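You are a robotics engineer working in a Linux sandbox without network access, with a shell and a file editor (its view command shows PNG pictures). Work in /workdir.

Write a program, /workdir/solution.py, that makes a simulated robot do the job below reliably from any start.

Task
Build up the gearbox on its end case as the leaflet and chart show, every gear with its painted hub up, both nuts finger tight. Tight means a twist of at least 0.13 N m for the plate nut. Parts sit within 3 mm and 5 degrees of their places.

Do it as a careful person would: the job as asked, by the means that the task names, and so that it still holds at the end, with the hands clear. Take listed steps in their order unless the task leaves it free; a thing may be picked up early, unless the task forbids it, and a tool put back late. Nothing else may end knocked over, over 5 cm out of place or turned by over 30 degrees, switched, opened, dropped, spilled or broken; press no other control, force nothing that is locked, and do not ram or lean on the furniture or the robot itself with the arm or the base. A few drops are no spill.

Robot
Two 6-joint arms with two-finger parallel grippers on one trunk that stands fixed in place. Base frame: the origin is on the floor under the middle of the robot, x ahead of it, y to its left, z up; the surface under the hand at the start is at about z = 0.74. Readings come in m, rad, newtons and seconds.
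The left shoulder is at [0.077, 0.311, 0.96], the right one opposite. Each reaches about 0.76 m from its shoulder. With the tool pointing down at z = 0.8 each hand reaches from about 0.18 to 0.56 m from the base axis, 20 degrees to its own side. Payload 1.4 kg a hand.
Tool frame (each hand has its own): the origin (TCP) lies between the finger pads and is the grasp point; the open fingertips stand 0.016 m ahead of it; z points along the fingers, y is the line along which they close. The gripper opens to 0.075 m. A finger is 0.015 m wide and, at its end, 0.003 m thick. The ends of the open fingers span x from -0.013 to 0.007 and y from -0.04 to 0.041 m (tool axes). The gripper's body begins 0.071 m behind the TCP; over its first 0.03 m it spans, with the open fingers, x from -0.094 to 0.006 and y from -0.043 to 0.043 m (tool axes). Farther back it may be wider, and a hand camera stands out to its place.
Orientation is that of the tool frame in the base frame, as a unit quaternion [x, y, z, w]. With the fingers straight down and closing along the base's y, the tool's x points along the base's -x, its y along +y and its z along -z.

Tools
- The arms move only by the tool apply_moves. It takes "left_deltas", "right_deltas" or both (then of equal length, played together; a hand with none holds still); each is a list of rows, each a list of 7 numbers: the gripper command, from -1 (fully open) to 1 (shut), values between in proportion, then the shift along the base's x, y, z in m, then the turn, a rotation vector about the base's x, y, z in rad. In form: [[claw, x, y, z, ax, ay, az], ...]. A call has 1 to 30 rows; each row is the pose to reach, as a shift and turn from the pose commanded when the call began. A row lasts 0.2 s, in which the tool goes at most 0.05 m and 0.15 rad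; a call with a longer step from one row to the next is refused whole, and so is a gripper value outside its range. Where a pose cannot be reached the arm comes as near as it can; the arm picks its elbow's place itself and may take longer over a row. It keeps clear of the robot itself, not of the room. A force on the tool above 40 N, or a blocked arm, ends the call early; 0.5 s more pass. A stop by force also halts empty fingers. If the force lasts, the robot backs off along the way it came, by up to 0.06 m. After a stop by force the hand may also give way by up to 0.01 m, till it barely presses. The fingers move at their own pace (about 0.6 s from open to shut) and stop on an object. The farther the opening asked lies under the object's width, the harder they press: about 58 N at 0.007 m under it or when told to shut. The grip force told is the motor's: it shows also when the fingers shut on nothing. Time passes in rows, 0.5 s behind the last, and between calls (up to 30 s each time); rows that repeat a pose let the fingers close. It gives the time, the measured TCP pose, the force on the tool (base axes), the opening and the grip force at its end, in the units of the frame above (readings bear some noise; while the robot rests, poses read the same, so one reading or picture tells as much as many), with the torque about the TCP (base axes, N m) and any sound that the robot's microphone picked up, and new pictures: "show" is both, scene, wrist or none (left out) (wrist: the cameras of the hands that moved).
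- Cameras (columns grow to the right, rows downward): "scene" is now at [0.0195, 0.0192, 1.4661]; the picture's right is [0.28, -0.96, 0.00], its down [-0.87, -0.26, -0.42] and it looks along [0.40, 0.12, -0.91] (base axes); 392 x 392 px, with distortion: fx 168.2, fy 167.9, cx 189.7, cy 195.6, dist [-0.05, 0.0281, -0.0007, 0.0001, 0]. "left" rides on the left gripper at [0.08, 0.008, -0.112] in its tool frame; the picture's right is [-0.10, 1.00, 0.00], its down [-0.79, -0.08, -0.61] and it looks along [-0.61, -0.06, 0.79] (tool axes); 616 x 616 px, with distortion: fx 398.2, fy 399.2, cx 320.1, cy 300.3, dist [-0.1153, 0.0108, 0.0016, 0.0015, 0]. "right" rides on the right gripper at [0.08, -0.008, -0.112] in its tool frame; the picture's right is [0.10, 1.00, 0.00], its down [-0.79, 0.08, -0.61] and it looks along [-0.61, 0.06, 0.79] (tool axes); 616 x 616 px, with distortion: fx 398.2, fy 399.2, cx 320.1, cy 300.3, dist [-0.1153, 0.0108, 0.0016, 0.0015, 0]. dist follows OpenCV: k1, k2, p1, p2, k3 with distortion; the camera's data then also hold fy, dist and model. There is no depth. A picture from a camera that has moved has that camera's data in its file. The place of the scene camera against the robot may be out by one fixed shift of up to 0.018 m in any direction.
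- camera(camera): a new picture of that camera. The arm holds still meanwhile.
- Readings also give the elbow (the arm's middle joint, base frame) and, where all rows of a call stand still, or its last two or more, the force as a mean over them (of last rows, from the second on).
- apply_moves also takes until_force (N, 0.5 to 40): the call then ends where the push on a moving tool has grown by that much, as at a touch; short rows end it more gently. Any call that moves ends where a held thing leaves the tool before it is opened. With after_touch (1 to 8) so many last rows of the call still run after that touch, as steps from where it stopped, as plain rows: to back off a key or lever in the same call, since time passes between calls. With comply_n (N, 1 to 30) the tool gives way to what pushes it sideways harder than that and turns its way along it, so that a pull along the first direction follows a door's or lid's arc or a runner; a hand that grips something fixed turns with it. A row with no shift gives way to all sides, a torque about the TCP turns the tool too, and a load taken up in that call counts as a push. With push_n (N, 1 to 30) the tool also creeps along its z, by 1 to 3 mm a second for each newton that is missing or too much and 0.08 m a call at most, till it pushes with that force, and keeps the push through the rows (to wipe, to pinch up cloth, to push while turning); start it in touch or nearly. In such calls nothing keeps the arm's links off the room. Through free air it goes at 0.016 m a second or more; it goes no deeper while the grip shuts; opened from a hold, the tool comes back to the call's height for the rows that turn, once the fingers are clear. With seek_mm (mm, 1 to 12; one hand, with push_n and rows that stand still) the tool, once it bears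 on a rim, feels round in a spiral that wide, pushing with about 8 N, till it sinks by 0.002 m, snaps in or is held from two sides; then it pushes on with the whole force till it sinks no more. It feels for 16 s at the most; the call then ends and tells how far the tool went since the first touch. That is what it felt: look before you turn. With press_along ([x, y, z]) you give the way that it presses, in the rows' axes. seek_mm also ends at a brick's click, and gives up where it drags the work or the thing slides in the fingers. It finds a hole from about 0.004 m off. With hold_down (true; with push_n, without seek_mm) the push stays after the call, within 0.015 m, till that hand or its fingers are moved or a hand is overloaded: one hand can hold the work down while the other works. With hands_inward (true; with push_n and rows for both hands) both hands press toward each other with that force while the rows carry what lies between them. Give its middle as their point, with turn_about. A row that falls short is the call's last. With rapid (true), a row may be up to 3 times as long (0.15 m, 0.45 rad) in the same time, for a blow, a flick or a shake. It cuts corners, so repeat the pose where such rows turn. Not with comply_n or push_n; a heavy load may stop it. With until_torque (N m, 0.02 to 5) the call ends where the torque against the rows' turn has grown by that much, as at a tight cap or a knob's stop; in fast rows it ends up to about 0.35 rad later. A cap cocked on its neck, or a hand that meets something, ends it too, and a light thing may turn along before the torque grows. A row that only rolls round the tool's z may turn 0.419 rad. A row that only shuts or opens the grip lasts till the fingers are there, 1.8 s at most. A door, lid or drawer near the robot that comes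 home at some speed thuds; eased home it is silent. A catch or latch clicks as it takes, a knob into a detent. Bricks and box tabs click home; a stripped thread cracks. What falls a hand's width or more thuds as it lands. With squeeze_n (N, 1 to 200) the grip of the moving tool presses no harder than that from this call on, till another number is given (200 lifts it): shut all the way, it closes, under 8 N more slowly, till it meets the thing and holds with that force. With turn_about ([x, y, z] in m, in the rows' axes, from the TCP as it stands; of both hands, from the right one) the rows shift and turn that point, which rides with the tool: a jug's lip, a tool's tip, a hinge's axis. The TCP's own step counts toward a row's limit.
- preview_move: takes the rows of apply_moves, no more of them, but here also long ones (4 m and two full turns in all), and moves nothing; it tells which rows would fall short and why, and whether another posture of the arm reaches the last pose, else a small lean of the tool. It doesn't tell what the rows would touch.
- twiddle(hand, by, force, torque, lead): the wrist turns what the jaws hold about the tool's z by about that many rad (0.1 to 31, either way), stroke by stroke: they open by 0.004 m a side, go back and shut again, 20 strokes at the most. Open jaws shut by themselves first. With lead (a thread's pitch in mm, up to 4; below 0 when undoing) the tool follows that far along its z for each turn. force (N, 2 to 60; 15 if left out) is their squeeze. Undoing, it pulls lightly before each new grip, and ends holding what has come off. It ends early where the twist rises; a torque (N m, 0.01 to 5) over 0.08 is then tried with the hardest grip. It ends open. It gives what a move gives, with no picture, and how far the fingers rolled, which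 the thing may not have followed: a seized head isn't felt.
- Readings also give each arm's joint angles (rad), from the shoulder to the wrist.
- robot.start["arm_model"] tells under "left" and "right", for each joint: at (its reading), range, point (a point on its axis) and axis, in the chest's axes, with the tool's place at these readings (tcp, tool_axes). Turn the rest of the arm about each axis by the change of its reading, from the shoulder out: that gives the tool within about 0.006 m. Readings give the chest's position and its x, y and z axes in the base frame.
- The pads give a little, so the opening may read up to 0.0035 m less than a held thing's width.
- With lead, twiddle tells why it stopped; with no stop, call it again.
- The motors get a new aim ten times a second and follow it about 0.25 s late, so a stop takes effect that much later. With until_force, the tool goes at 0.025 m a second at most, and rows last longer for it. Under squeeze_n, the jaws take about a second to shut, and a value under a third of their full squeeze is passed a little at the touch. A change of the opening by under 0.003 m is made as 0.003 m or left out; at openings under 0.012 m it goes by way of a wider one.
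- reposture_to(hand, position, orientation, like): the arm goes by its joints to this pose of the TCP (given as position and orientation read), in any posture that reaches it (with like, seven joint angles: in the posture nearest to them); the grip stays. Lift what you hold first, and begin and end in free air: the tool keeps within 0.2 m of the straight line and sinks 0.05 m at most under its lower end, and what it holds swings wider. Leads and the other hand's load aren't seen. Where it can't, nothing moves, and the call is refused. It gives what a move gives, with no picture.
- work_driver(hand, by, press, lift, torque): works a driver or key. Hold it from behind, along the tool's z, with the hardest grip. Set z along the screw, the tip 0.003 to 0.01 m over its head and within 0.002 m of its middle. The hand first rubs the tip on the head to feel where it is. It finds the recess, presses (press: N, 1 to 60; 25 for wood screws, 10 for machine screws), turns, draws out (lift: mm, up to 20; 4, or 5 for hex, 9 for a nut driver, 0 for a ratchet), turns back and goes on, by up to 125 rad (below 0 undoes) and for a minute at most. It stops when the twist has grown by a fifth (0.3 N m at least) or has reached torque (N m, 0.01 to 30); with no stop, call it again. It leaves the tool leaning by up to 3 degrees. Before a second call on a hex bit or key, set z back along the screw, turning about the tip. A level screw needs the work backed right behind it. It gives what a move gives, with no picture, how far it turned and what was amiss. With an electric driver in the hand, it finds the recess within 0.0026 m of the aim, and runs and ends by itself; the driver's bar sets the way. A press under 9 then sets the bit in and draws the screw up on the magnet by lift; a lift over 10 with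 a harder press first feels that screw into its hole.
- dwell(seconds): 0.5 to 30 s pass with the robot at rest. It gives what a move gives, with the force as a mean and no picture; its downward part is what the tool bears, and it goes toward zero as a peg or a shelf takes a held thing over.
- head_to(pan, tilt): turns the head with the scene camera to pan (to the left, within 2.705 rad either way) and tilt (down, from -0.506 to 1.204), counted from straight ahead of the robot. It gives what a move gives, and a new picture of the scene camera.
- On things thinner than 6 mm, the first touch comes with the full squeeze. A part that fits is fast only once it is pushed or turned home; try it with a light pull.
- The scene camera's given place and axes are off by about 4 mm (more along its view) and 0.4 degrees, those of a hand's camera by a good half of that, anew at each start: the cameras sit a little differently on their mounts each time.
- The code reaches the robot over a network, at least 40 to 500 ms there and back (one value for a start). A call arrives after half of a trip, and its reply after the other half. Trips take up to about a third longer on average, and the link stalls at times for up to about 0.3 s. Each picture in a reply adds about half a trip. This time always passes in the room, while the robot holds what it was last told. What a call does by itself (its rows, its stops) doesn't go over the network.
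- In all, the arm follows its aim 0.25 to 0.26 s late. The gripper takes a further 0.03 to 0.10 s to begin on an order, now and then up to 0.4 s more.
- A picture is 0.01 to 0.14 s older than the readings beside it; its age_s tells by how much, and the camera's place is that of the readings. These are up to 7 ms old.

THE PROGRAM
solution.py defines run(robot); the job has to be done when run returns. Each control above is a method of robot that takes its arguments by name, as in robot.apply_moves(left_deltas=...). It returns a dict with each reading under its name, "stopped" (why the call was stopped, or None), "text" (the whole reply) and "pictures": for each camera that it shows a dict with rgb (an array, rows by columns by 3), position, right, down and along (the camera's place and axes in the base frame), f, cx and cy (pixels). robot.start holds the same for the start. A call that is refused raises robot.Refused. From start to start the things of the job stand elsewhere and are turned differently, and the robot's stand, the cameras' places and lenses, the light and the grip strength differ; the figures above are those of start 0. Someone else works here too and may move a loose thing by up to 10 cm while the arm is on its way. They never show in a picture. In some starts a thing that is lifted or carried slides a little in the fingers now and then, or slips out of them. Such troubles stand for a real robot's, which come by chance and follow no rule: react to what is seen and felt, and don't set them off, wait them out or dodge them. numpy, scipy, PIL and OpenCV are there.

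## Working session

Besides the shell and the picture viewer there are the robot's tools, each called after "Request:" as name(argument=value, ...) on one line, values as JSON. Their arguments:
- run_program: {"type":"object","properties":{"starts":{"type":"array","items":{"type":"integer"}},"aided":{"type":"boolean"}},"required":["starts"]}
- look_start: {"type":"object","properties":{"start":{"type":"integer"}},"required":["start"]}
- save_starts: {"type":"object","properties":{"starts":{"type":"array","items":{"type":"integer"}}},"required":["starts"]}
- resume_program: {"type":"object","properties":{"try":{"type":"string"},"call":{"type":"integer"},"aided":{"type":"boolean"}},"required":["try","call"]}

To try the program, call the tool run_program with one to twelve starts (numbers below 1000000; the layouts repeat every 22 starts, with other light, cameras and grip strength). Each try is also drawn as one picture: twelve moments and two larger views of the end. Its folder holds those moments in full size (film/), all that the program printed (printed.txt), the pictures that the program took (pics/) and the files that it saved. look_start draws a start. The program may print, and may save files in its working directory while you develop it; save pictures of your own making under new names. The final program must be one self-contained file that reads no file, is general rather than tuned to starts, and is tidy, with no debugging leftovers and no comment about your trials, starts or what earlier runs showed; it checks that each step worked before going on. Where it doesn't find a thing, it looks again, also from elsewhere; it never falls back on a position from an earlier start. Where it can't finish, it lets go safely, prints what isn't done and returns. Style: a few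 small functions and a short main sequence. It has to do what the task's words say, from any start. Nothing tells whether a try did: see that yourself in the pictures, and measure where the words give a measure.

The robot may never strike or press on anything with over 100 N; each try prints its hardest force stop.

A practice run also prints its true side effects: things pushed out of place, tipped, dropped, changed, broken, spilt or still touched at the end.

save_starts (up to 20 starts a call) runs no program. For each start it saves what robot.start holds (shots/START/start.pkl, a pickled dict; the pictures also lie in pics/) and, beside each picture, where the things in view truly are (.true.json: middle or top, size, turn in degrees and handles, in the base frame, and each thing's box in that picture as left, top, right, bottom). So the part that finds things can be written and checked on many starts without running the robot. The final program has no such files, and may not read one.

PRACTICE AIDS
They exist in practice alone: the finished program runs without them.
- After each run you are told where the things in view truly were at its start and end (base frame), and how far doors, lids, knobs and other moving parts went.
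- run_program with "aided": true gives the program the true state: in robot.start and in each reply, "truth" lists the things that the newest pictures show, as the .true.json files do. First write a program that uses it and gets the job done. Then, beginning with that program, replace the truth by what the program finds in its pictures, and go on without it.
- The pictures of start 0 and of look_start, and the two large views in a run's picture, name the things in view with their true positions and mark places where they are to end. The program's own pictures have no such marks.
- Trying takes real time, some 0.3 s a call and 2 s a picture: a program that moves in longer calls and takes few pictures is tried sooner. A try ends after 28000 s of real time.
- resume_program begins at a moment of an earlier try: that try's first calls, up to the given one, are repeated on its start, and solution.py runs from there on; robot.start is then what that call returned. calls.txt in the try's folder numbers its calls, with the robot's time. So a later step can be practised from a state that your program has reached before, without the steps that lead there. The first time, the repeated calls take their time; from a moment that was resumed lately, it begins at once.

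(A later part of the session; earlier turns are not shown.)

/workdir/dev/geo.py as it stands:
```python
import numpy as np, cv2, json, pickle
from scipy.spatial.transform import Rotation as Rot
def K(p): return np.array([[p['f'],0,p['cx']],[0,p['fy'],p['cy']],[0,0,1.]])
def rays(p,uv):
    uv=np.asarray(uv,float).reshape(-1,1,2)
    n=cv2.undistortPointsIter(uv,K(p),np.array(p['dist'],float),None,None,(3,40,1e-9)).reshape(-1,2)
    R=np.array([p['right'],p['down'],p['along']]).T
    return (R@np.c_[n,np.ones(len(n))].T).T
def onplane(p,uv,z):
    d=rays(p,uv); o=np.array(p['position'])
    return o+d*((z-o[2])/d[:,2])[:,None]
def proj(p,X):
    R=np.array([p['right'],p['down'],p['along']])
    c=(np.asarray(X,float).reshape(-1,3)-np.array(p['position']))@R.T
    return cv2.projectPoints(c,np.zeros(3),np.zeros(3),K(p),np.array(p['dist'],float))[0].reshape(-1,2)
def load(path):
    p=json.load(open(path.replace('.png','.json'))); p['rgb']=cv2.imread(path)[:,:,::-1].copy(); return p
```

```bash
cd /workdir && ls -la . src dev runs && cat src/a_base.py && cat dev/e4.py
```

```text
.:
total 40
drwxr-xr-x  8 agent agent 4096 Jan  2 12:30 .
drwxr-xr-x 22 root  root  4096 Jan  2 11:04 ..
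drwxr-xr-x  2 agent agent 4096 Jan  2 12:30 dev
drwxr-xr-x  2 agent agent 4096 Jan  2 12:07 pics
drwxr-xr-x 12 agent agent 4096 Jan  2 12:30 runs
drwxr-xr-x 22 agent agent 4096 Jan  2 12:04 shots
-rw-r--r--  1 agent agent 5703 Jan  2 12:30 solution.py
drwxr-xr-x  2 agent agent 4096 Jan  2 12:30 src
drwxr-xr-x  3 agent agent 4096 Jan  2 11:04 start0

dev:
total 824
drwxr-xr-x 2 agent agent   4096 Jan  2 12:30 .
drwxr-xr-x 8 agent agent   4096 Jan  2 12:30 ..
-rw-r--r-- 1 agent agent   2596 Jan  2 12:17 ba.py
-rw-r--r-- 1 agent agent   1654 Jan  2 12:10 e2.py
-rw-r--r-- 1 agent agent   1410 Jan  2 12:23 e3.py
-rw-r--r-- 1 agent agent   2340 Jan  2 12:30 e4.py
-rw-r--r-- 1 agent agent   3128 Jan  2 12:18 edge.py
-rw-r--r-- 1 agent agent   2126 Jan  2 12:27 fitm.py
-rw-r--r-- 1 agent agent    891 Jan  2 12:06 geo.py
-rw-r--r-- 1 agent agent   1953 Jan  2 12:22 harness.py
-rw-r--r-- 1 agent agent   1800 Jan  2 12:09 kin.py
-rw-r--r-- 1 agent agent 759141 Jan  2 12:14 masks.pkl
-rw-r--r-- 1 agent agent    560 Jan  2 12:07 mont.py
-rw-r--r-- 1 agent agent   3044 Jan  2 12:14 sfm.py
-rw-r--r-- 1 agent agent   1029 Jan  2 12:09 t1.py
-rw-r--r-- 1 agent agent    895 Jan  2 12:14 t2.py
-rw-r--r-- 1 agent agent    993 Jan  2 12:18 t3.py
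-rw-r--r-- 1 agent agent   1074 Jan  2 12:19 t4.py
-rw-r--r-- 1 agent agent   1604 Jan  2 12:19 t5.py
-rw-r--r-- 1 agent agent   2369 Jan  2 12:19 t6.py
-rw-r--r-- 1 agent agent   1791 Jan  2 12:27 t7.py

runs:
total 48
drwxr-xr-x 12 agent agent 4096 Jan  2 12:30 .
drwxr-xr-x  8 agent agent 4096 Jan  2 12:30 ..
drwxr-xr-x  3 agent agent 4096 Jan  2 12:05 002_start1
drwxr-xr-x  4 agent agent 4096 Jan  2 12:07 003_start0
drwxr-xr-x  4 agent agent 4096 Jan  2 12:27 004_start0
drwxr-xr-x  4 agent agent 4096 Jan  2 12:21 005_start0
drwxr-xr-x  4 agent agent 4096 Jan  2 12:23 006_start0
drwxr-xr-x  4 agent agent 4096 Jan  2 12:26 007_start0
drwxr-xr-x  4 agent agent 4096 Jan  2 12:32 008_start1
drwxr-xr-x  4 agent agent 4096 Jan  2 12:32 008_start13
drwxr-xr-x  4 agent agent 4096 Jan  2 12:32 008_start19
drwxr-xr-x  4 agent agent 4096 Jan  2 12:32 008_start8

src:
total 12
drwxr-xr-x 2 agent agent 4096 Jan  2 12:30 .
drwxr-xr-x 8 agent agent 4096 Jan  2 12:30 ..
-rw-r--r-- 1 agent agent 3363 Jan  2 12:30 a_base.py
"""Builds the gearbox on its end case, level by level, with two soft arms and their hand cameras."""
import cv2
import numpy as np
import scipy.sparse as sparse
from scipy.spatial.transform import Rotation

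MM = 0.001
BENCH = 0.74
UP = np.array([0.0, 0.0, 1.0])


class Trouble(Exception):
    """A step could not be done."""


# ---------------------------------------------------------------- geometry

def rot_x(a):
    c, s = np.cos(a), np.sin(a)
    return np.array([[1, 0, 0], [0, c, -s], [0, s, c]])


def rot_y(a):
    c, s = np.cos(a), np.sin(a)
    return np.array([[c, 0, s], [0, 1, 0], [-s, 0, c]])


def rot_z(a):
    c, s = np.cos(a), np.sin(a)
    return np.array([[c, -s, 0], [s, c, 0], [0, 0, 1]])


def turn(vector):
    return cv2.Rodrigues(np.array(vector, float))[0]


def turn_between(R, R0):
    return Rotation.from_matrix(R @ R0.T).as_rotvec()


def shifted(pose, by):
    return pose[0] + by[:3], turn(by[3:]) @ pose[1]


def difference(pose, pose0):
    return np.r_[pose[0] - pose0[0], turn_between(pose[1], pose0[1])]


def facing(yaw, lean):
    """Tool axes with the jaws level: fingers down, leaning by `lean` toward the heading `yaw`."""
    return rot_z(yaw) @ rot_y(np.pi - lean)


def jacobian(f, x, step=1e-5):
    y = f(x)
    return y, np.column_stack([(f(x + d) - y) / step for d in np.eye(len(x)) * step])


# ---------------------------------------------------------------- the arm's linkage

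Q_MIN = np.array([-2.55, -1.50, 0.42, -1.50, 0.25, -2.02])
Q_MAX = np.array([2.98, 2.02, 3.02, 1.50, 2.90, 2.02])
SHOULDER = np.array([0.06, 0.30, 0.96])
REACH_OUT, UPPER_ARM, FOREARM, WRIST = 0.02, 0.264, np.array([-0.06, 0, 0.245]), 0.074
HAND = np.array([0.044, 0, 0.1663])


def linkage(side, q):
    """Tool pose, and each joint's point and axis, at the joint angles q (side: 1 left, -1 right)."""
    R = rot_z(-side * q[0])
    points, axes = [SHOULDER * [1, side, 1]], [-side * UP]
    points.append(points[0] + R[:, 0] * REACH_OUT)
    for angle, link in zip(q[1:4], (UP * UPPER_ARM, FOREARM, UP * WRIST)):
        axes.append(R[:, 1])
        R = R @ rot_y(angle)
        points.append(points[-1] + R @ link)
    axes.append(-side * R[:, 0])
    R = R @ rot_x(-side * (q[4] - np.pi / 2)) @ rot_z(-side * q[5])
    return (points[-1] + R @ HAND, R), np.array(points + points[-1:]), np.array(axes + [-side * R[:, 2]])


def forward(side, q):
    return linkage(side, q)[0]


def inverse(side, pose):
    """Joint angles for a tool pose, or None beyond the arm's length."""
    w = pose[0] - pose[1] @ HAND - SHOULDER * [1, side, 1]
    swing = np.arctan2(w[1], w[0])
    M = rot_z(-swing) @ pose[1]
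    dip, bend = np.arctan2(M[0, 2], M[2, 2]) % (2 * np.pi), np.arcsin(np.clip(-M[1, 2], -1, 1))
    N = (rot_y(dip) @ rot_x(bend)).T @ M
    r, h = np.hypot(w[0], w[1]) - REACH_OUT - WRIST * np.sin(dip), w[2] - WRIST * np.cos(dip)
    fore = np.linalg.norm(FOREARM)
    cosine = (r * r + h * h - UPPER_ARM ** 2 - fore ** 2) / (2 * UPPER_ARM * fore)
    if abs(cosine) > 1:
        return None
    fold = np.arccos(cosine)
    lift = np.arctan2(r, h) - np.arctan2(fore * np.sin(fold), UPPER_ARM + fore * cosine)
    elbow = fold - np.arctan2(FOREARM[0], FOREARM[2])
    return np.array([-side * swing, lift, elbow, dip - lift - elbow, np.pi / 2 - side * bend,
                     -side * np.arctan2(N[1, 0], N[0, 0])])


import pickle,time,os
LOG=[]
class A:
    def __init__(s,robot,h):
        s.r=robot; s.h=h; s.side=1 if h=='left' else -1; s.g=-1
        s.q=np.delete(robot.start[h+'_joint angles'],2); s.c=s.q.copy()
        p,R=forward(s.side,s.q); p=p.copy(); p[2]=max(p[2],0.99); q=inverse(s.side,(p,facing(0,.2)))
        p,R=forward(s.side,q)
        robot.reposture_to(hand=h,position=p.tolist(),orientation=Rotation.from_matrix(R).as_quat().tolist(),like=np.insert(q,2,0).tolist()); s.c=q
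    def go(s,x,y,z,yaw,lean,show='wrist'):
        for dl in range(0,40,5):
            q=inverse(s.side,(np.array([x,y,z]),facing(np.radians(yaw),np.radians(lean+dl))))
            if q is not None and (q>Q_MIN).all() and (q<Q_MAX).all(): break
        else: print('no',x,y,z,yaw,lean); return
        for n in range(1,28):
            P=[forward(s.side,s.c+(q-s.c)*k/n) for k in range(n+1)]
            d=np.array([difference(b,a) for a,b in zip(P,P[1:])])
            if np.linalg.norm(d[:,:3],axis=1).max()<.048 and np.linalg.norm(d[:,3:],axis=1).max()<.145: break
        rows=[[s.g,*difference(b,P[0])] for b in P[1:]]; rows+=rows[-1:]*2
        t=time.time()
        o=s.r.apply_moves(**{s.h+'_deltas':np.array(rows).tolist()},show=show); s.c=q
        extra=[l for l in o['text'].split('\n') if not l.startswith(('left_','right_','chest','head','t:')) and 'joints allow' not in l]
        print(s.h,x,y,z,yaw,lean+dl,o['t'],((np.delete(o[s.h+'_joint angles'],2)-q)*1e3).round(),o['stopped'],extra,round(time.time()-t,1))
        LOG.append(dict(h=s.h,qc=q,o={k:v for k,v in o.items() if k not in('pictures','truth')},truth=o.get('truth'),pics=o.get('pictures',{})))
def run(robot):
    print(os.getcwd(),os.path.exists('/workdir/dev/geo.py'))
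    L=A(robot,'left'); R=A(robot,'right')
    R.go(.27,-.35,1.0,0,10,'none')
    for v in [(.30,.50,1.0,0,5),(.42,.52,1.0,15,25),(.38,.47,.93,75,5),(.42,.42,.95,-60,30),(.42,.28,1.02,0,25),(.30,.16,1.0,-10,5),(.44,.12,1.0,-35,25),(.40,.22,.96,-100,10),(.40,.22,.98,45,25),(.3,.3,.95,-20,35)]: L.go(*v)
    L.go(.27,.5,1.0,0,10,'none')
    for v in [(.30,-.28,1.0,0,5),(.44,-.30,1.0,0,25),(.38,-.22,.93,-60,5),(.42,-.25,.95,70,30),(.44,-.12,1.02,10,25),(.30,-.05,1.0,20,5),(.42,.0,1.0,35,25),(.38,-.08,.96,110,10),(.40,-.10,.98,-25,25),(.3,-.1,.95,30,35)]: R.go(*v)
    pickle.dump(LOG,open('log.pkl','wb'))
```

```bash
cd /workdir && cat dev/geo.py dev/sfm.py dev/ba.py dev/fitm.py dev/edge.py dev/mont.py
```

```text
import numpy as np, cv2, json, pickle
from scipy.spatial.transform import Rotation as Rot
def K(p): return np.array([[p['f'],0,p['cx']],[0,p['fy'],p['cy']],[0,0,1.]])
def rays(p,uv):
    uv=np.asarray(uv,float).reshape(-1,1,2)
    n=cv2.undistortPointsIter(uv,K(p),np.array(p['dist'],float),None,None,(3,40,1e-9)).reshape(-1,2)
    R=np.array([p['right'],p['down'],p['along']]).T
    return (R@np.c_[n,np.ones(len(n))].T).T
def onplane(p,uv,z):
    d=rays(p,uv); o=np.array(p['position'])
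    return o+d*((z-o[2])/d[:,2])[:,None]
def proj(p,X):
    R=np.array([p['right'],p['down'],p['along']])
    c=(np.asarray(X,float).reshape(-1,3)-np.array(p['position']))@R.T
    return cv2.projectPoints(c,np.zeros(3),np.zeros(3),K(p),np.array(p['dist'],float))[0].reshape(-1,2)
def load(path):
    p=json.load(open(path.replace('.png','.json'))); p['rgb']=cv2.imread(path)[:,:,::-1].copy(); return p
import sys,time; sys.path.insert(0,'dev')
from geo import *; from kin import *
from scipy.optimize import least_squares
import scipy.sparse as sp
run=sys.argv[1]
L=[e for e in pickle.load(open(run+'/log.pkl','rb')) if e['h'] in e['pics']]
masks={}
for h in ('left','right'):
    S=np.array([e['pics'][h]['rgb'][::2,::2] for e in L if e['h']==h]).astype(np.float32)
    m=(np.percentile(S.max(3),75,axis=0)<125).astype(np.uint8)
    m=cv2.dilate(cv2.resize(cv2.morphologyEx(m,cv2.MORPH_CLOSE,np.ones((5,5))),(616,616)),np.ones((15,15))); m[470:]=1
    masks[h]=(1-m)*255
pickle.dump(masks,open('dev/masks.pkl','wb'))
sift=cv2.SIFT_create(3000,contrastThreshold=0.006)
F=[]
for e in L:
    p=e['pics'][e['h']]
    # top view of the table at 0.6 mm/px
    c=np.array(p['position']); res=0.0007; n=800
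    a=p['along'][:2]/np.linalg.norm(p['along'][:2]); o=c[:2]+a*0.17-res*n/2
    X,Y=np.meshgrid(o[0]+res*np.arange(n),o[1]+res*np.arange(n))
    P=np.c_[X.ravel(),Y.ravel(),X.ravel()*0+.74]
    R=np.array([p['right'],p['down'],p['along']]); C=(P-c)@R.T
    x=C[:,:2]/np.maximum(C[:,2:],1e-3); r2=(x**2).sum(1); d=p['dist']; k=1+d[0]*r2+d[1]*r2*r2
    u=(p['f']*(x[:,0]*k+2*d[2]*x[:,0]*x[:,1]+d[3]*(r2+2*x[:,0]**2))+p['cx']); v=(p['fy']*(x[:,1]*k+2*d[3]*x[:,0]*x[:,1]+d[2]*(r2+2*x[:,1]**2))+p['cy'])
    u[r2>2]=-10
    u=u.reshape(n,n).astype(np.float32); v=v.reshape(n,n).astype(np.float32)
    top=cv2.remap(p['rgb'],u,v,cv2.INTER_LINEAR); m=cv2.remap(masks[e['h']],u,v,cv2.INTER_NEAREST)
    hsv=cv2.cvtColor(top,cv2.COLOR_RGB2HSV)
    tab=((hsv[...,0]>14)&(hsv[...,0]<28)&(hsv[...,1]>60)&(hsv[...,1]<175)&(m>0)).astype(np.uint8)
    tab=cv2.erode(cv2.morphologyEx(tab,cv2.MORPH_CLOSE,np.ones((7,7))),np.ones((17,17)))
    g=np.log(top[...,1:].astype(np.float32).mean(2)+5); w=tab.astype(np.float32)
    g=(cv2.GaussianBlur(g,(0,0),1.0)-cv2.GaussianBlur(g*w,(0,0),14)/(cv2.GaussianBlur(w,(0,0),14)+1e-4))*w
    g=np.clip(128+g*1100,0,255).astype(np.uint8)
    if len(F)==2: cv2.imwrite('pics/m.png',g)
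    kp,de=sift.detectAndCompute(g,tab)
    if de is None: F.append(None); continue
    pt=np.array([k.pt for k in kp],np.float32)
    uv=np.c_[cv2.remap(u,pt[:,:1],pt[:,1:],cv2.INTER_LINEAR),cv2.remap(v,pt[:,:1],pt[:,1:],cv2.INTER_LINEAR)]
    F.append((o+pt*res,uv,de))
M=[]
bf=cv2.BFMatcher()
for i in range(len(L)):
    for j in range(i):
        if F[i] is None or F[j] is None or len(F[j][0])<5: continue
        mk=(np.linalg.norm(F[i][0][:,None]-F[j][0][None],axis=2)<0.07).astype(np.uint8)
        m=[a[0] for a in bf.knnMatch(F[i][2],F[j][2],2,mk) if len(a)==2 and a[0].distance<0.75*a[1].distance]
        if len(m)<12: continue
        a=np.array([x.queryIdx for x in m]); b=np.array([x.trainIdx for x in m])
        H,inl=cv2.findHomography(F[i][0][a]*1000,F[j][0][b]*1000,cv2.RANSAC,1.0)
        if H is None or inl.sum()<12: continue
        inl=inl.ravel()>0; M.append((i,j,F[i][1][a[inl]],F[j][1][b[inl]]))
print(len(M),[sum(len(m[2]) for m in M if i in m[:2]) for i in range(len(L))])
pickle.dump(M,open(run+'/M.pkl','wb'))
import sys,time; sys.path.insert(0,'dev')
from geo import *; from kin import *
np.set_printoptions(precision=2,suppress=True,linewidth=180)
run=sys.argv[1]
L=[e for e in pickle.load(open(run+'/log.pkl','rb')) if e['h'] in e['pics']]
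M=pickle.load(open(run+'/M.pkl','rb'))
P=[e['pics'][e['h']] for e in L]; n=len(P)
def und(p,uv): 
    x=cv2.undistortPointsIter(uv.reshape(-1,1,2).astype(float),K(p),np.array(p['dist']),None,None,(3,40,1e-9)).reshape(-1,2); return np.c_[x,np.ones(len(x))]
I=np.concatenate([[m[0]]*len(m[2]) for m in M]); J=np.concatenate([[m[1]]*len(m[2]) for m in M])
A=und(P[0],np.concatenate([m[2] for m in M])); B=und(P[0],np.concatenate([m[3] for m in M]))
R0=np.array([Rot.from_matrix(np.array([p['right'],p['down'],p['along']]).T).as_matrix() for p in P]); c0=np.array([p['position'] for p in P])
R=R0.copy(); c=c0.copy()
def hit(I,A):
    d=np.einsum('nij,nj->ni',R[I],A); t=(0.74-c[I,2])/d[:,2]; X=c[I]+d*t[:,None]
    G=np.eye(3)[:2][None]-d[:,:2,None]/d[:,2,None,None]*np.array([0,0,1.])
    v=d*t[:,None]; S=np.zeros((len(d),3,3)); S[:,0,1]=v[:,2];S[:,0,2]=-v[:,1];S[:,1,0]=-v[:,2];S[:,1,2]=v[:,0];S[:,2,0]=v[:,1];S[:,2,1]=-v[:,0]
    return X[:,:2],np.concatenate([G,G@S],2),np.linalg.norm(v,axis=1)
import scipy.sparse as sp
for it in range(25):
    a,Ja,da=hit(I,A); b,Jb,db=hit(J,B); r=a-b
    s=np.hypot(da,db)/400*0.7+0.0001; e=np.linalg.norm(r,axis=1)/s
    w=1/s/np.sqrt(1+(e/max(1.5,30*0.6**it))**2)
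    rows=np.repeat(np.arange(2*len(r)),12); cols=np.repeat(np.c_[I[:,None]*6+np.arange(6),J[:,None]*6+np.arange(6)],2,axis=0).ravel()
    Jm=sp.csr_matrix(((np.concatenate([Ja,-Jb],2)*w[:,None,None]).ravel(),(rows,cols)),shape=(2*len(r),6*n))
    H=(Jm.T@Jm).toarray(); g=Jm.T@(r*w[:,None]).ravel()
    pw=np.tile([1/0.01**2]*3+[1/0.1**2]*3,n); x=np.c_[c-c0,Rot.from_matrix(R@R0.transpose(0,2,1)).as_rotvec()].ravel()
    # scale gauge: hold the mean height
    z=np.tile([0,0,1,0,0,0.],n)*1e4
    dx=-np.linalg.solve(H+np.diag(pw)+np.outer(z,z),g+pw*x+z*(z@x)).reshape(n,6)
    c+=dx[:,:3]; R=Rot.from_rotvec(dx[:,3:]).as_matrix()@R
print('median err mm',np.median(np.linalg.norm(r,axis=1))*1e3,np.median(e))
C=np.sqrt(np.diag(np.linalg.inv(H+np.diag(pw*1e3)))).reshape(n,6)
pickle.dump((R,c),open(run+'/poses.pkl','wb'))
for k,e in enumerate(L):
    sd=1 if e['h']=='left' else -1; q=np.delete(e['o'][e['h']+'_joint angles'],2); p,Rt=fk(sd,q)
    dR=R[k]@R0[k].T; pt=c[k]+dR@(p-c0[k])
    print(k,e['h'][0],q,'dTCP',(pt-p)*1e3,'drot tool',np.degrees(Rt.T@Rot.from_matrix(dR).as_rotvec()),'sd',C[k,:3].max().round(4)*1e3,np.degrees(C[k,3:].max()).round(2))
import sys,time; sys.path.insert(0,'dev')
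from geo import *; from kin import *
from scipy.optimize import least_squares
np.set_printoptions(precision=2,suppress=True,linewidth=180)
run=sys.argv[1]
L=[e for e in pickle.load(open(run+'/log.pkl','rb')) if e['h'] in e['pics']]
R,c=pickle.load(open(run+'/poses.pkl','rb'))
D=[]
for k,e in enumerate(L):
    sd=1 if e['h']=='left' else -1; q=np.delete(e['o'][e['h']+'_joint angles'],2); p,Rt,P,A=fk(sd,q,True); pic=e['pics'][e['h']]
    R0=Rot.from_matrix(np.array([pic['right'],pic['down'],pic['along']]).T).as_matrix()
    ms=[(0,P[0]),(1.4,(P[1]+P[2])/2),(1.0,(P[2]+P[3])/2),(0.4,P[3]),(0.4,P[4]),(0.7,P[4]+Rt[:,2]*0.07)]
    tau=np.array([sum(A[j]@np.cross(x-P[j],[0,0,-9.8*m]) for m,x in ms[j:]) for j in range(6)])
    D.append(dict(sd=sd,q=q,Rm=Rt.T@R0,pm=Rt.T@(pic['position']-p),tau=tau,dq=np.clip((q-e['qc'])/0.008,-1,1),F=e['o'][e['h']+'_force']))
def res(x,use,verbose=False):
    g=x[:4]; out=[]
    for k,d in enumerate(D):
        y=x[4:].reshape(2,-1)[0 if d['sd']>0 else 1]*use
        q=d['q']+y[:6]+y[12:18]*d['tau']+y[18:24]*d['dq']+y[24:30]*np.tanh(d['tau']/0.1)
        p,Rt=fk(d['sd'],q); p=p+Rt@y[6:9]+y[30:33]; Rt=Rt@Rot.from_rotvec(y[9:12]).as_matrix()
        pc=p+Rt@d['pm']; Rc=Rt@d['Rm']
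        o=np.array([.4,.2,.74]); ck=o+rz(g[2])@(c[k]-o)*(1+g[3])+[g[0],g[1],0]; Rk=rz(g[2])@R[k]
        pt=ck-Rk@d['Rm'].T@d['pm']
        out.append(np.r_[(pt-p)*1e3,np.degrees(Rot.from_matrix(Rk@Rc.T).as_rotvec())*3])
    out=np.array(out)
    if verbose: return out
    return np.r_[out.ravel(),x*10]
for name,idx in [('off+tool',range(12)),('+comp',range(18)),('+back',list(range(18))+list(range(18,24))),('+gravback',list(range(18))+list(range(24,30))),('all',range(33))]:
    use=np.zeros(33); use[list(idx)]=1
    x=least_squares(res,np.zeros(70),args=(use,)).x; r=res(x,use,True)
    print(name,'rms mm',r[:,:3].std(0),'deg',r[:,3:].std(0)/3,'g',x[:4]*1e3)
    for y in x[4:].reshape(2,-1): print('   off',y[:6]*1e3,'tool',y[6:12]*1e3,'\n      comp',y[12:18]*1e3,'back',y[18:24]*1e3,'gb',y[24:30]*1e3,y[30:]*1e3)
pickle.dump(x,open(run+'/cal.pkl','wb'))
import sys; sys.path.insert(0,'dev')
from geo import *; from kin import *
from scipy.optimize import least_squares
np.set_printoptions(precision=2,suppress=True,linewidth=180)
masks=pickle.load(open('dev/masks.pkl','rb'))
def views(run):
    L=[e for e in pickle.load(open(run+'/log.pkl','rb')) if e['h'] in e['pics']]
    R,c=pickle.load(open(run+'/poses.pkl','rb')); V=[]
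    for k,e in enumerate(L):
        p=dict(e['pics'][e['h']]); p['position']=c[k]; p['right'],p['down'],p['along']=R[k].T; p['mask']=masks[e['h']]; p['f32']=cv2.GaussianBlur(np.sqrt(p['rgb'].astype(np.float32))*16,(0,0),0.6); V.append(p)
    return V
def pj(p,X):
    C=(X-p['position'])@np.array([p['right'],p['down'],p['along']]).T
    x=C[:,:2]/np.maximum(C[:,2:],1e-3); r2=np.minimum((x**2).sum(1),2.5); d=p['dist']; k=1+d[0]*r2+d[1]*r2*r2
    return np.c_[p['f']*(x[:,0]*k+2*d[2]*x[:,0]*x[:,1]+d[3]*(r2+2*x[:,0]**2))+p['cx'],p['fy']*(x[:,1]*k+2*d[3]*x[:,0]*x[:,1]+d[2]*(r2+2*x[:,1]**2))+p['cy']]
def circ(c,r,eye=None,a0=-np.pi,a1=np.pi,n=24):
    b=0 if eye is None else np.arctan2(eye[1]-c[1],eye[0]-c[0]); a=b+a0+(a1-a0)*(np.arange(n)+.5)/n
    return np.c_[c[0]+r*np.cos(a),c[1]+r*np.sin(a),a*0+c[2]],np.c_[-np.sin(a),np.cos(a),a*0]
def line(a,b,n=16):
    a=np.array(a,float);b=np.array(b,float); t=(np.arange(n)+.5)/n
    return a+(b-a)*t[:,None],np.tile((b-a)/np.linalg.norm(b-a),(n,1))
def sides(c,r,z0,z1,eye,n=10):
    d=eye[:2]-np.array(c[:2]); b=np.arctan2(d[1],d[0]); w=np.arccos(min(1,r/np.linalg.norm(d)))
    return [line([c[0]+r*np.cos(a),c[1]+r*np.sin(a),z0],[c[0]+r*np.cos(a),c[1]+r*np.sin(a),z1],n) for a in (b-w,b+w)]
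def cat(l): return np.concatenate([a[0] for a in l]),np.concatenate([a[1] for a in l])
def meas(p,X,T,rng):
    u=pj(p,X); t=pj(p,X+T*1e-4)-u; t/=np.linalg.norm(t,axis=1)[:,None]+1e-12; n=np.c_[-t[:,1],t[:,0]]
    s=np.arange(-rng-1,rng+1.01,.5); S=(u[:,None]+n[:,None]*s[:,None]).astype(np.float32)
    I=sum(cv2.remap(p['f32'],S[...,0]+np.float32(k)*t[:,:1].astype(np.float32),S[...,1]+np.float32(k)*t[:,1:].astype(np.float32),cv2.INTER_LINEAR) for k in (-1,0,1))/3
    g=np.linalg.norm(I[:,2:]-I[:,:-2],axis=2); s=s[1:-1]
    k=np.argmax((g*np.exp(-.5*(s/rng/0.8)**2))[:,1:-1],1)+1; i=np.arange(len(k)); a,b,c=g[i,k-1],g[i,k],g[i,k+1]
    off=s[k]+.5*np.clip((a-c)/(2*(a-2*b+c)-1e-9),-1,1)
    ui=np.clip(u,0,615).astype(int); good=(u>4).all(1)&(u<611).all(1)&(p['mask'][ui[:,1],ui[:,0]]>0)&(b>6)&(b>=a)&(b>=c)
    return u+n*off[:,None],n,good
def fit(V,model,x,ranges=(8,5,3,2,2),sig=0.02):
    x=np.array(x,float)
    for rng in ranges:
        M=[meas(p,*model(x,p),rng) for p in V]
        def f(y): return np.concatenate([((pj(p,model(y,p)[0])-m[0])*m[1]).sum(1)[m[2]] for p,m in zip(V,M)]+[(y-x)/sig])
        o=least_squares(f,x,loss='cauchy',f_scale=max(rng/4,.5),x_scale=1e-3,max_nfev=8); x=o.x
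    return x,np.median(abs(o.fun)),len(o.fun)
def draw(p,X,sc=1):
    im=cv2.resize(p['rgb'][:,:,::-1],None,fx=sc,fy=sc,interpolation=cv2.INTER_CUBIC)
    for u in (pj(p,X)+.5)*sc-.5:
        if abs(u).max()<5000: cv2.circle(im,tuple((u*16).astype(int)),12,(255,0,255),-1,cv2.LINE_AA,4)
    return im
import sys,cv2,numpy as np,os
# mont.py out cols scale rot files...
out,cols,sc,rot=sys.argv[1],int(sys.argv[2]),float(sys.argv[3]),int(sys.argv[4])
ims=[]
for f in sys.argv[5:]:
    im=cv2.imread(f)
    if rot: im=im[::-1,::-1].copy()
    im=cv2.resize(im,(int(616*sc),int(616*sc)),interpolation=cv2.INTER_CUBIC if sc>1 else cv2.INTER_AREA)
    cv2.putText(im,os.path.basename(f)[:-4],(3,14),0,0.5,(0,0,255),1)
    ims.append(im)
while len(ims)%cols: ims.append(ims[0]*0)
cv2.imwrite(out,np.vstack([np.hstack(ims[i:i+cols]) for i in range(0,len(ims),cols)]))
```

```bash
cd /workdir && ls runs/008_start13 runs/008_start13/pics | head -60; cat runs/008_start13/printed.txt | cut -c1-220; python dev/mont.py pics/m.png 5 0.6 1 $(ls runs/008_start1/pics/*_left.png runs/008_start1/pics/*_right.png | grep -v 000_ | head -20)
```

```text
runs/008_start13:
calls.txt
film
film.png
log.pkl
pics
printed.txt
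solution.py

runs/008_start13/pics:
000_left.json
000_left.png
000_right.json
000_right.png
000_scene.json
000_scene.png
004_left.json
004_left.png
006_left.json
006_left.png
007_left.json
007_left.png
008_left.json
008_left.png
010_left.json
010_left.png
011_left.json
011_left.png
012_left.json
012_left.png
014_left.json
014_left.png
015_left.json
015_left.png
017_left.json
017_left.png
019_right.json
019_right.png
021_right.json
021_right.png
022_right.json
022_right.png
023_right.json
023_right.png
025_right.json
025_right.png
026_right.json
026_right.png
027_right.json
027_right.png
029_right.json
029_right.png
030_right.json
030_right.png
032_right.json
032_right.png
/workdir/runs/008_start13 True
right 0.27 -0.35 1.0 0 10 3.3 [  6.  12. -23.  -3.  12.  10.] None [] 1.0
left 0.3 0.5 1.0 0 5 5.9 [  5. -12.  16.   3.  10.  21.] None [] 2.6
left 0.42 0.52 1.0 15 25 7.7 [ -4. -15.  15.  19.  14.  -9.] None [] 3.2
left 0.38 0.47 0.93 75 5 10.3 [ -6. -19.  -7. -16. -10. -14.] None [] 2.7
left 0.42 0.42 0.95 -60 30 14.7 [ -7.  19.   4. -19.  14.  18.] None [] 4.8
left 0.42 0.28 1.02 0 25 17.5 [ -5.   9.   1.   7. -13. -18.] None [] 3.3
left 0.3 0.16 1.0 -10 5 19.3 [ -5.   9. -22. -11.  -8. -15.] None [] 2.8
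left 0.44 0.12 1.0 -35 25 21.1 [  6. -11.   7.  19.   9.  10.] None [] 2.8
left 0.4 0.22 0.96 -100 10 23.9 [  7.  18.  -5. -18.  10.  16.] None [] 3.3
left 0.4 0.22 0.98 45 25 28.7 [ -7.  17.  -8.  11. -13. -15.] None [] 4.1
left 0.3 0.3 0.95 -20 35 31.7 [  5.   4. -10.  16.  16.  10.] None [] 4.2
left 0.27 0.5 1.0 0 10 33.7 [ -2. -12.  19. -16.  -6.   6.] None [] 1.4
right 0.3 -0.28 1.0 0 5 35.0 [ -8. -19.  30. -16. -13. -18.] None [] 2.0
right 0.44 -0.3 1.0 0 25 36.6 [  5. -10.  13.  19.  -7.   9.] None [] 2.6
right 0.38 -0.22 0.93 -60 5 39.2 [ -5. -18.  -4. -15. -11. -11.] None [] 3.2
right 0.42 -0.25 0.95 70 30 43.6 [ 6. 14.  9. 10. 15. 17.] None [] 4.4
right 0.44 -0.12 1.02 10 25 46.2 [ -2. -19.  16.  -7. -14. -15.] None [] 2.9
right 0.3 -0.05 1.0 20 5 48.0 [ -1. -13. -15. -10.   7.  -7.] None [] 2.8
right 0.42 0.0 1.0 35 25 49.8 [  9. -23.  25.  15.  12.  15.] None [] 2.6
right 0.38 -0.08 0.96 110 10 52.8 [  6.  23. -12. -12.  10.   9.] None [] 3.2
right 0.4 -0.1 0.98 -25 25 57.3 [  6.  28. -19.  15. -14. -13.] None [] 4.3
right 0.3 -0.1 0.95 30 35 59.7 [ -4.  21. -22.  18.  14.  13.] None [] 3.1
```

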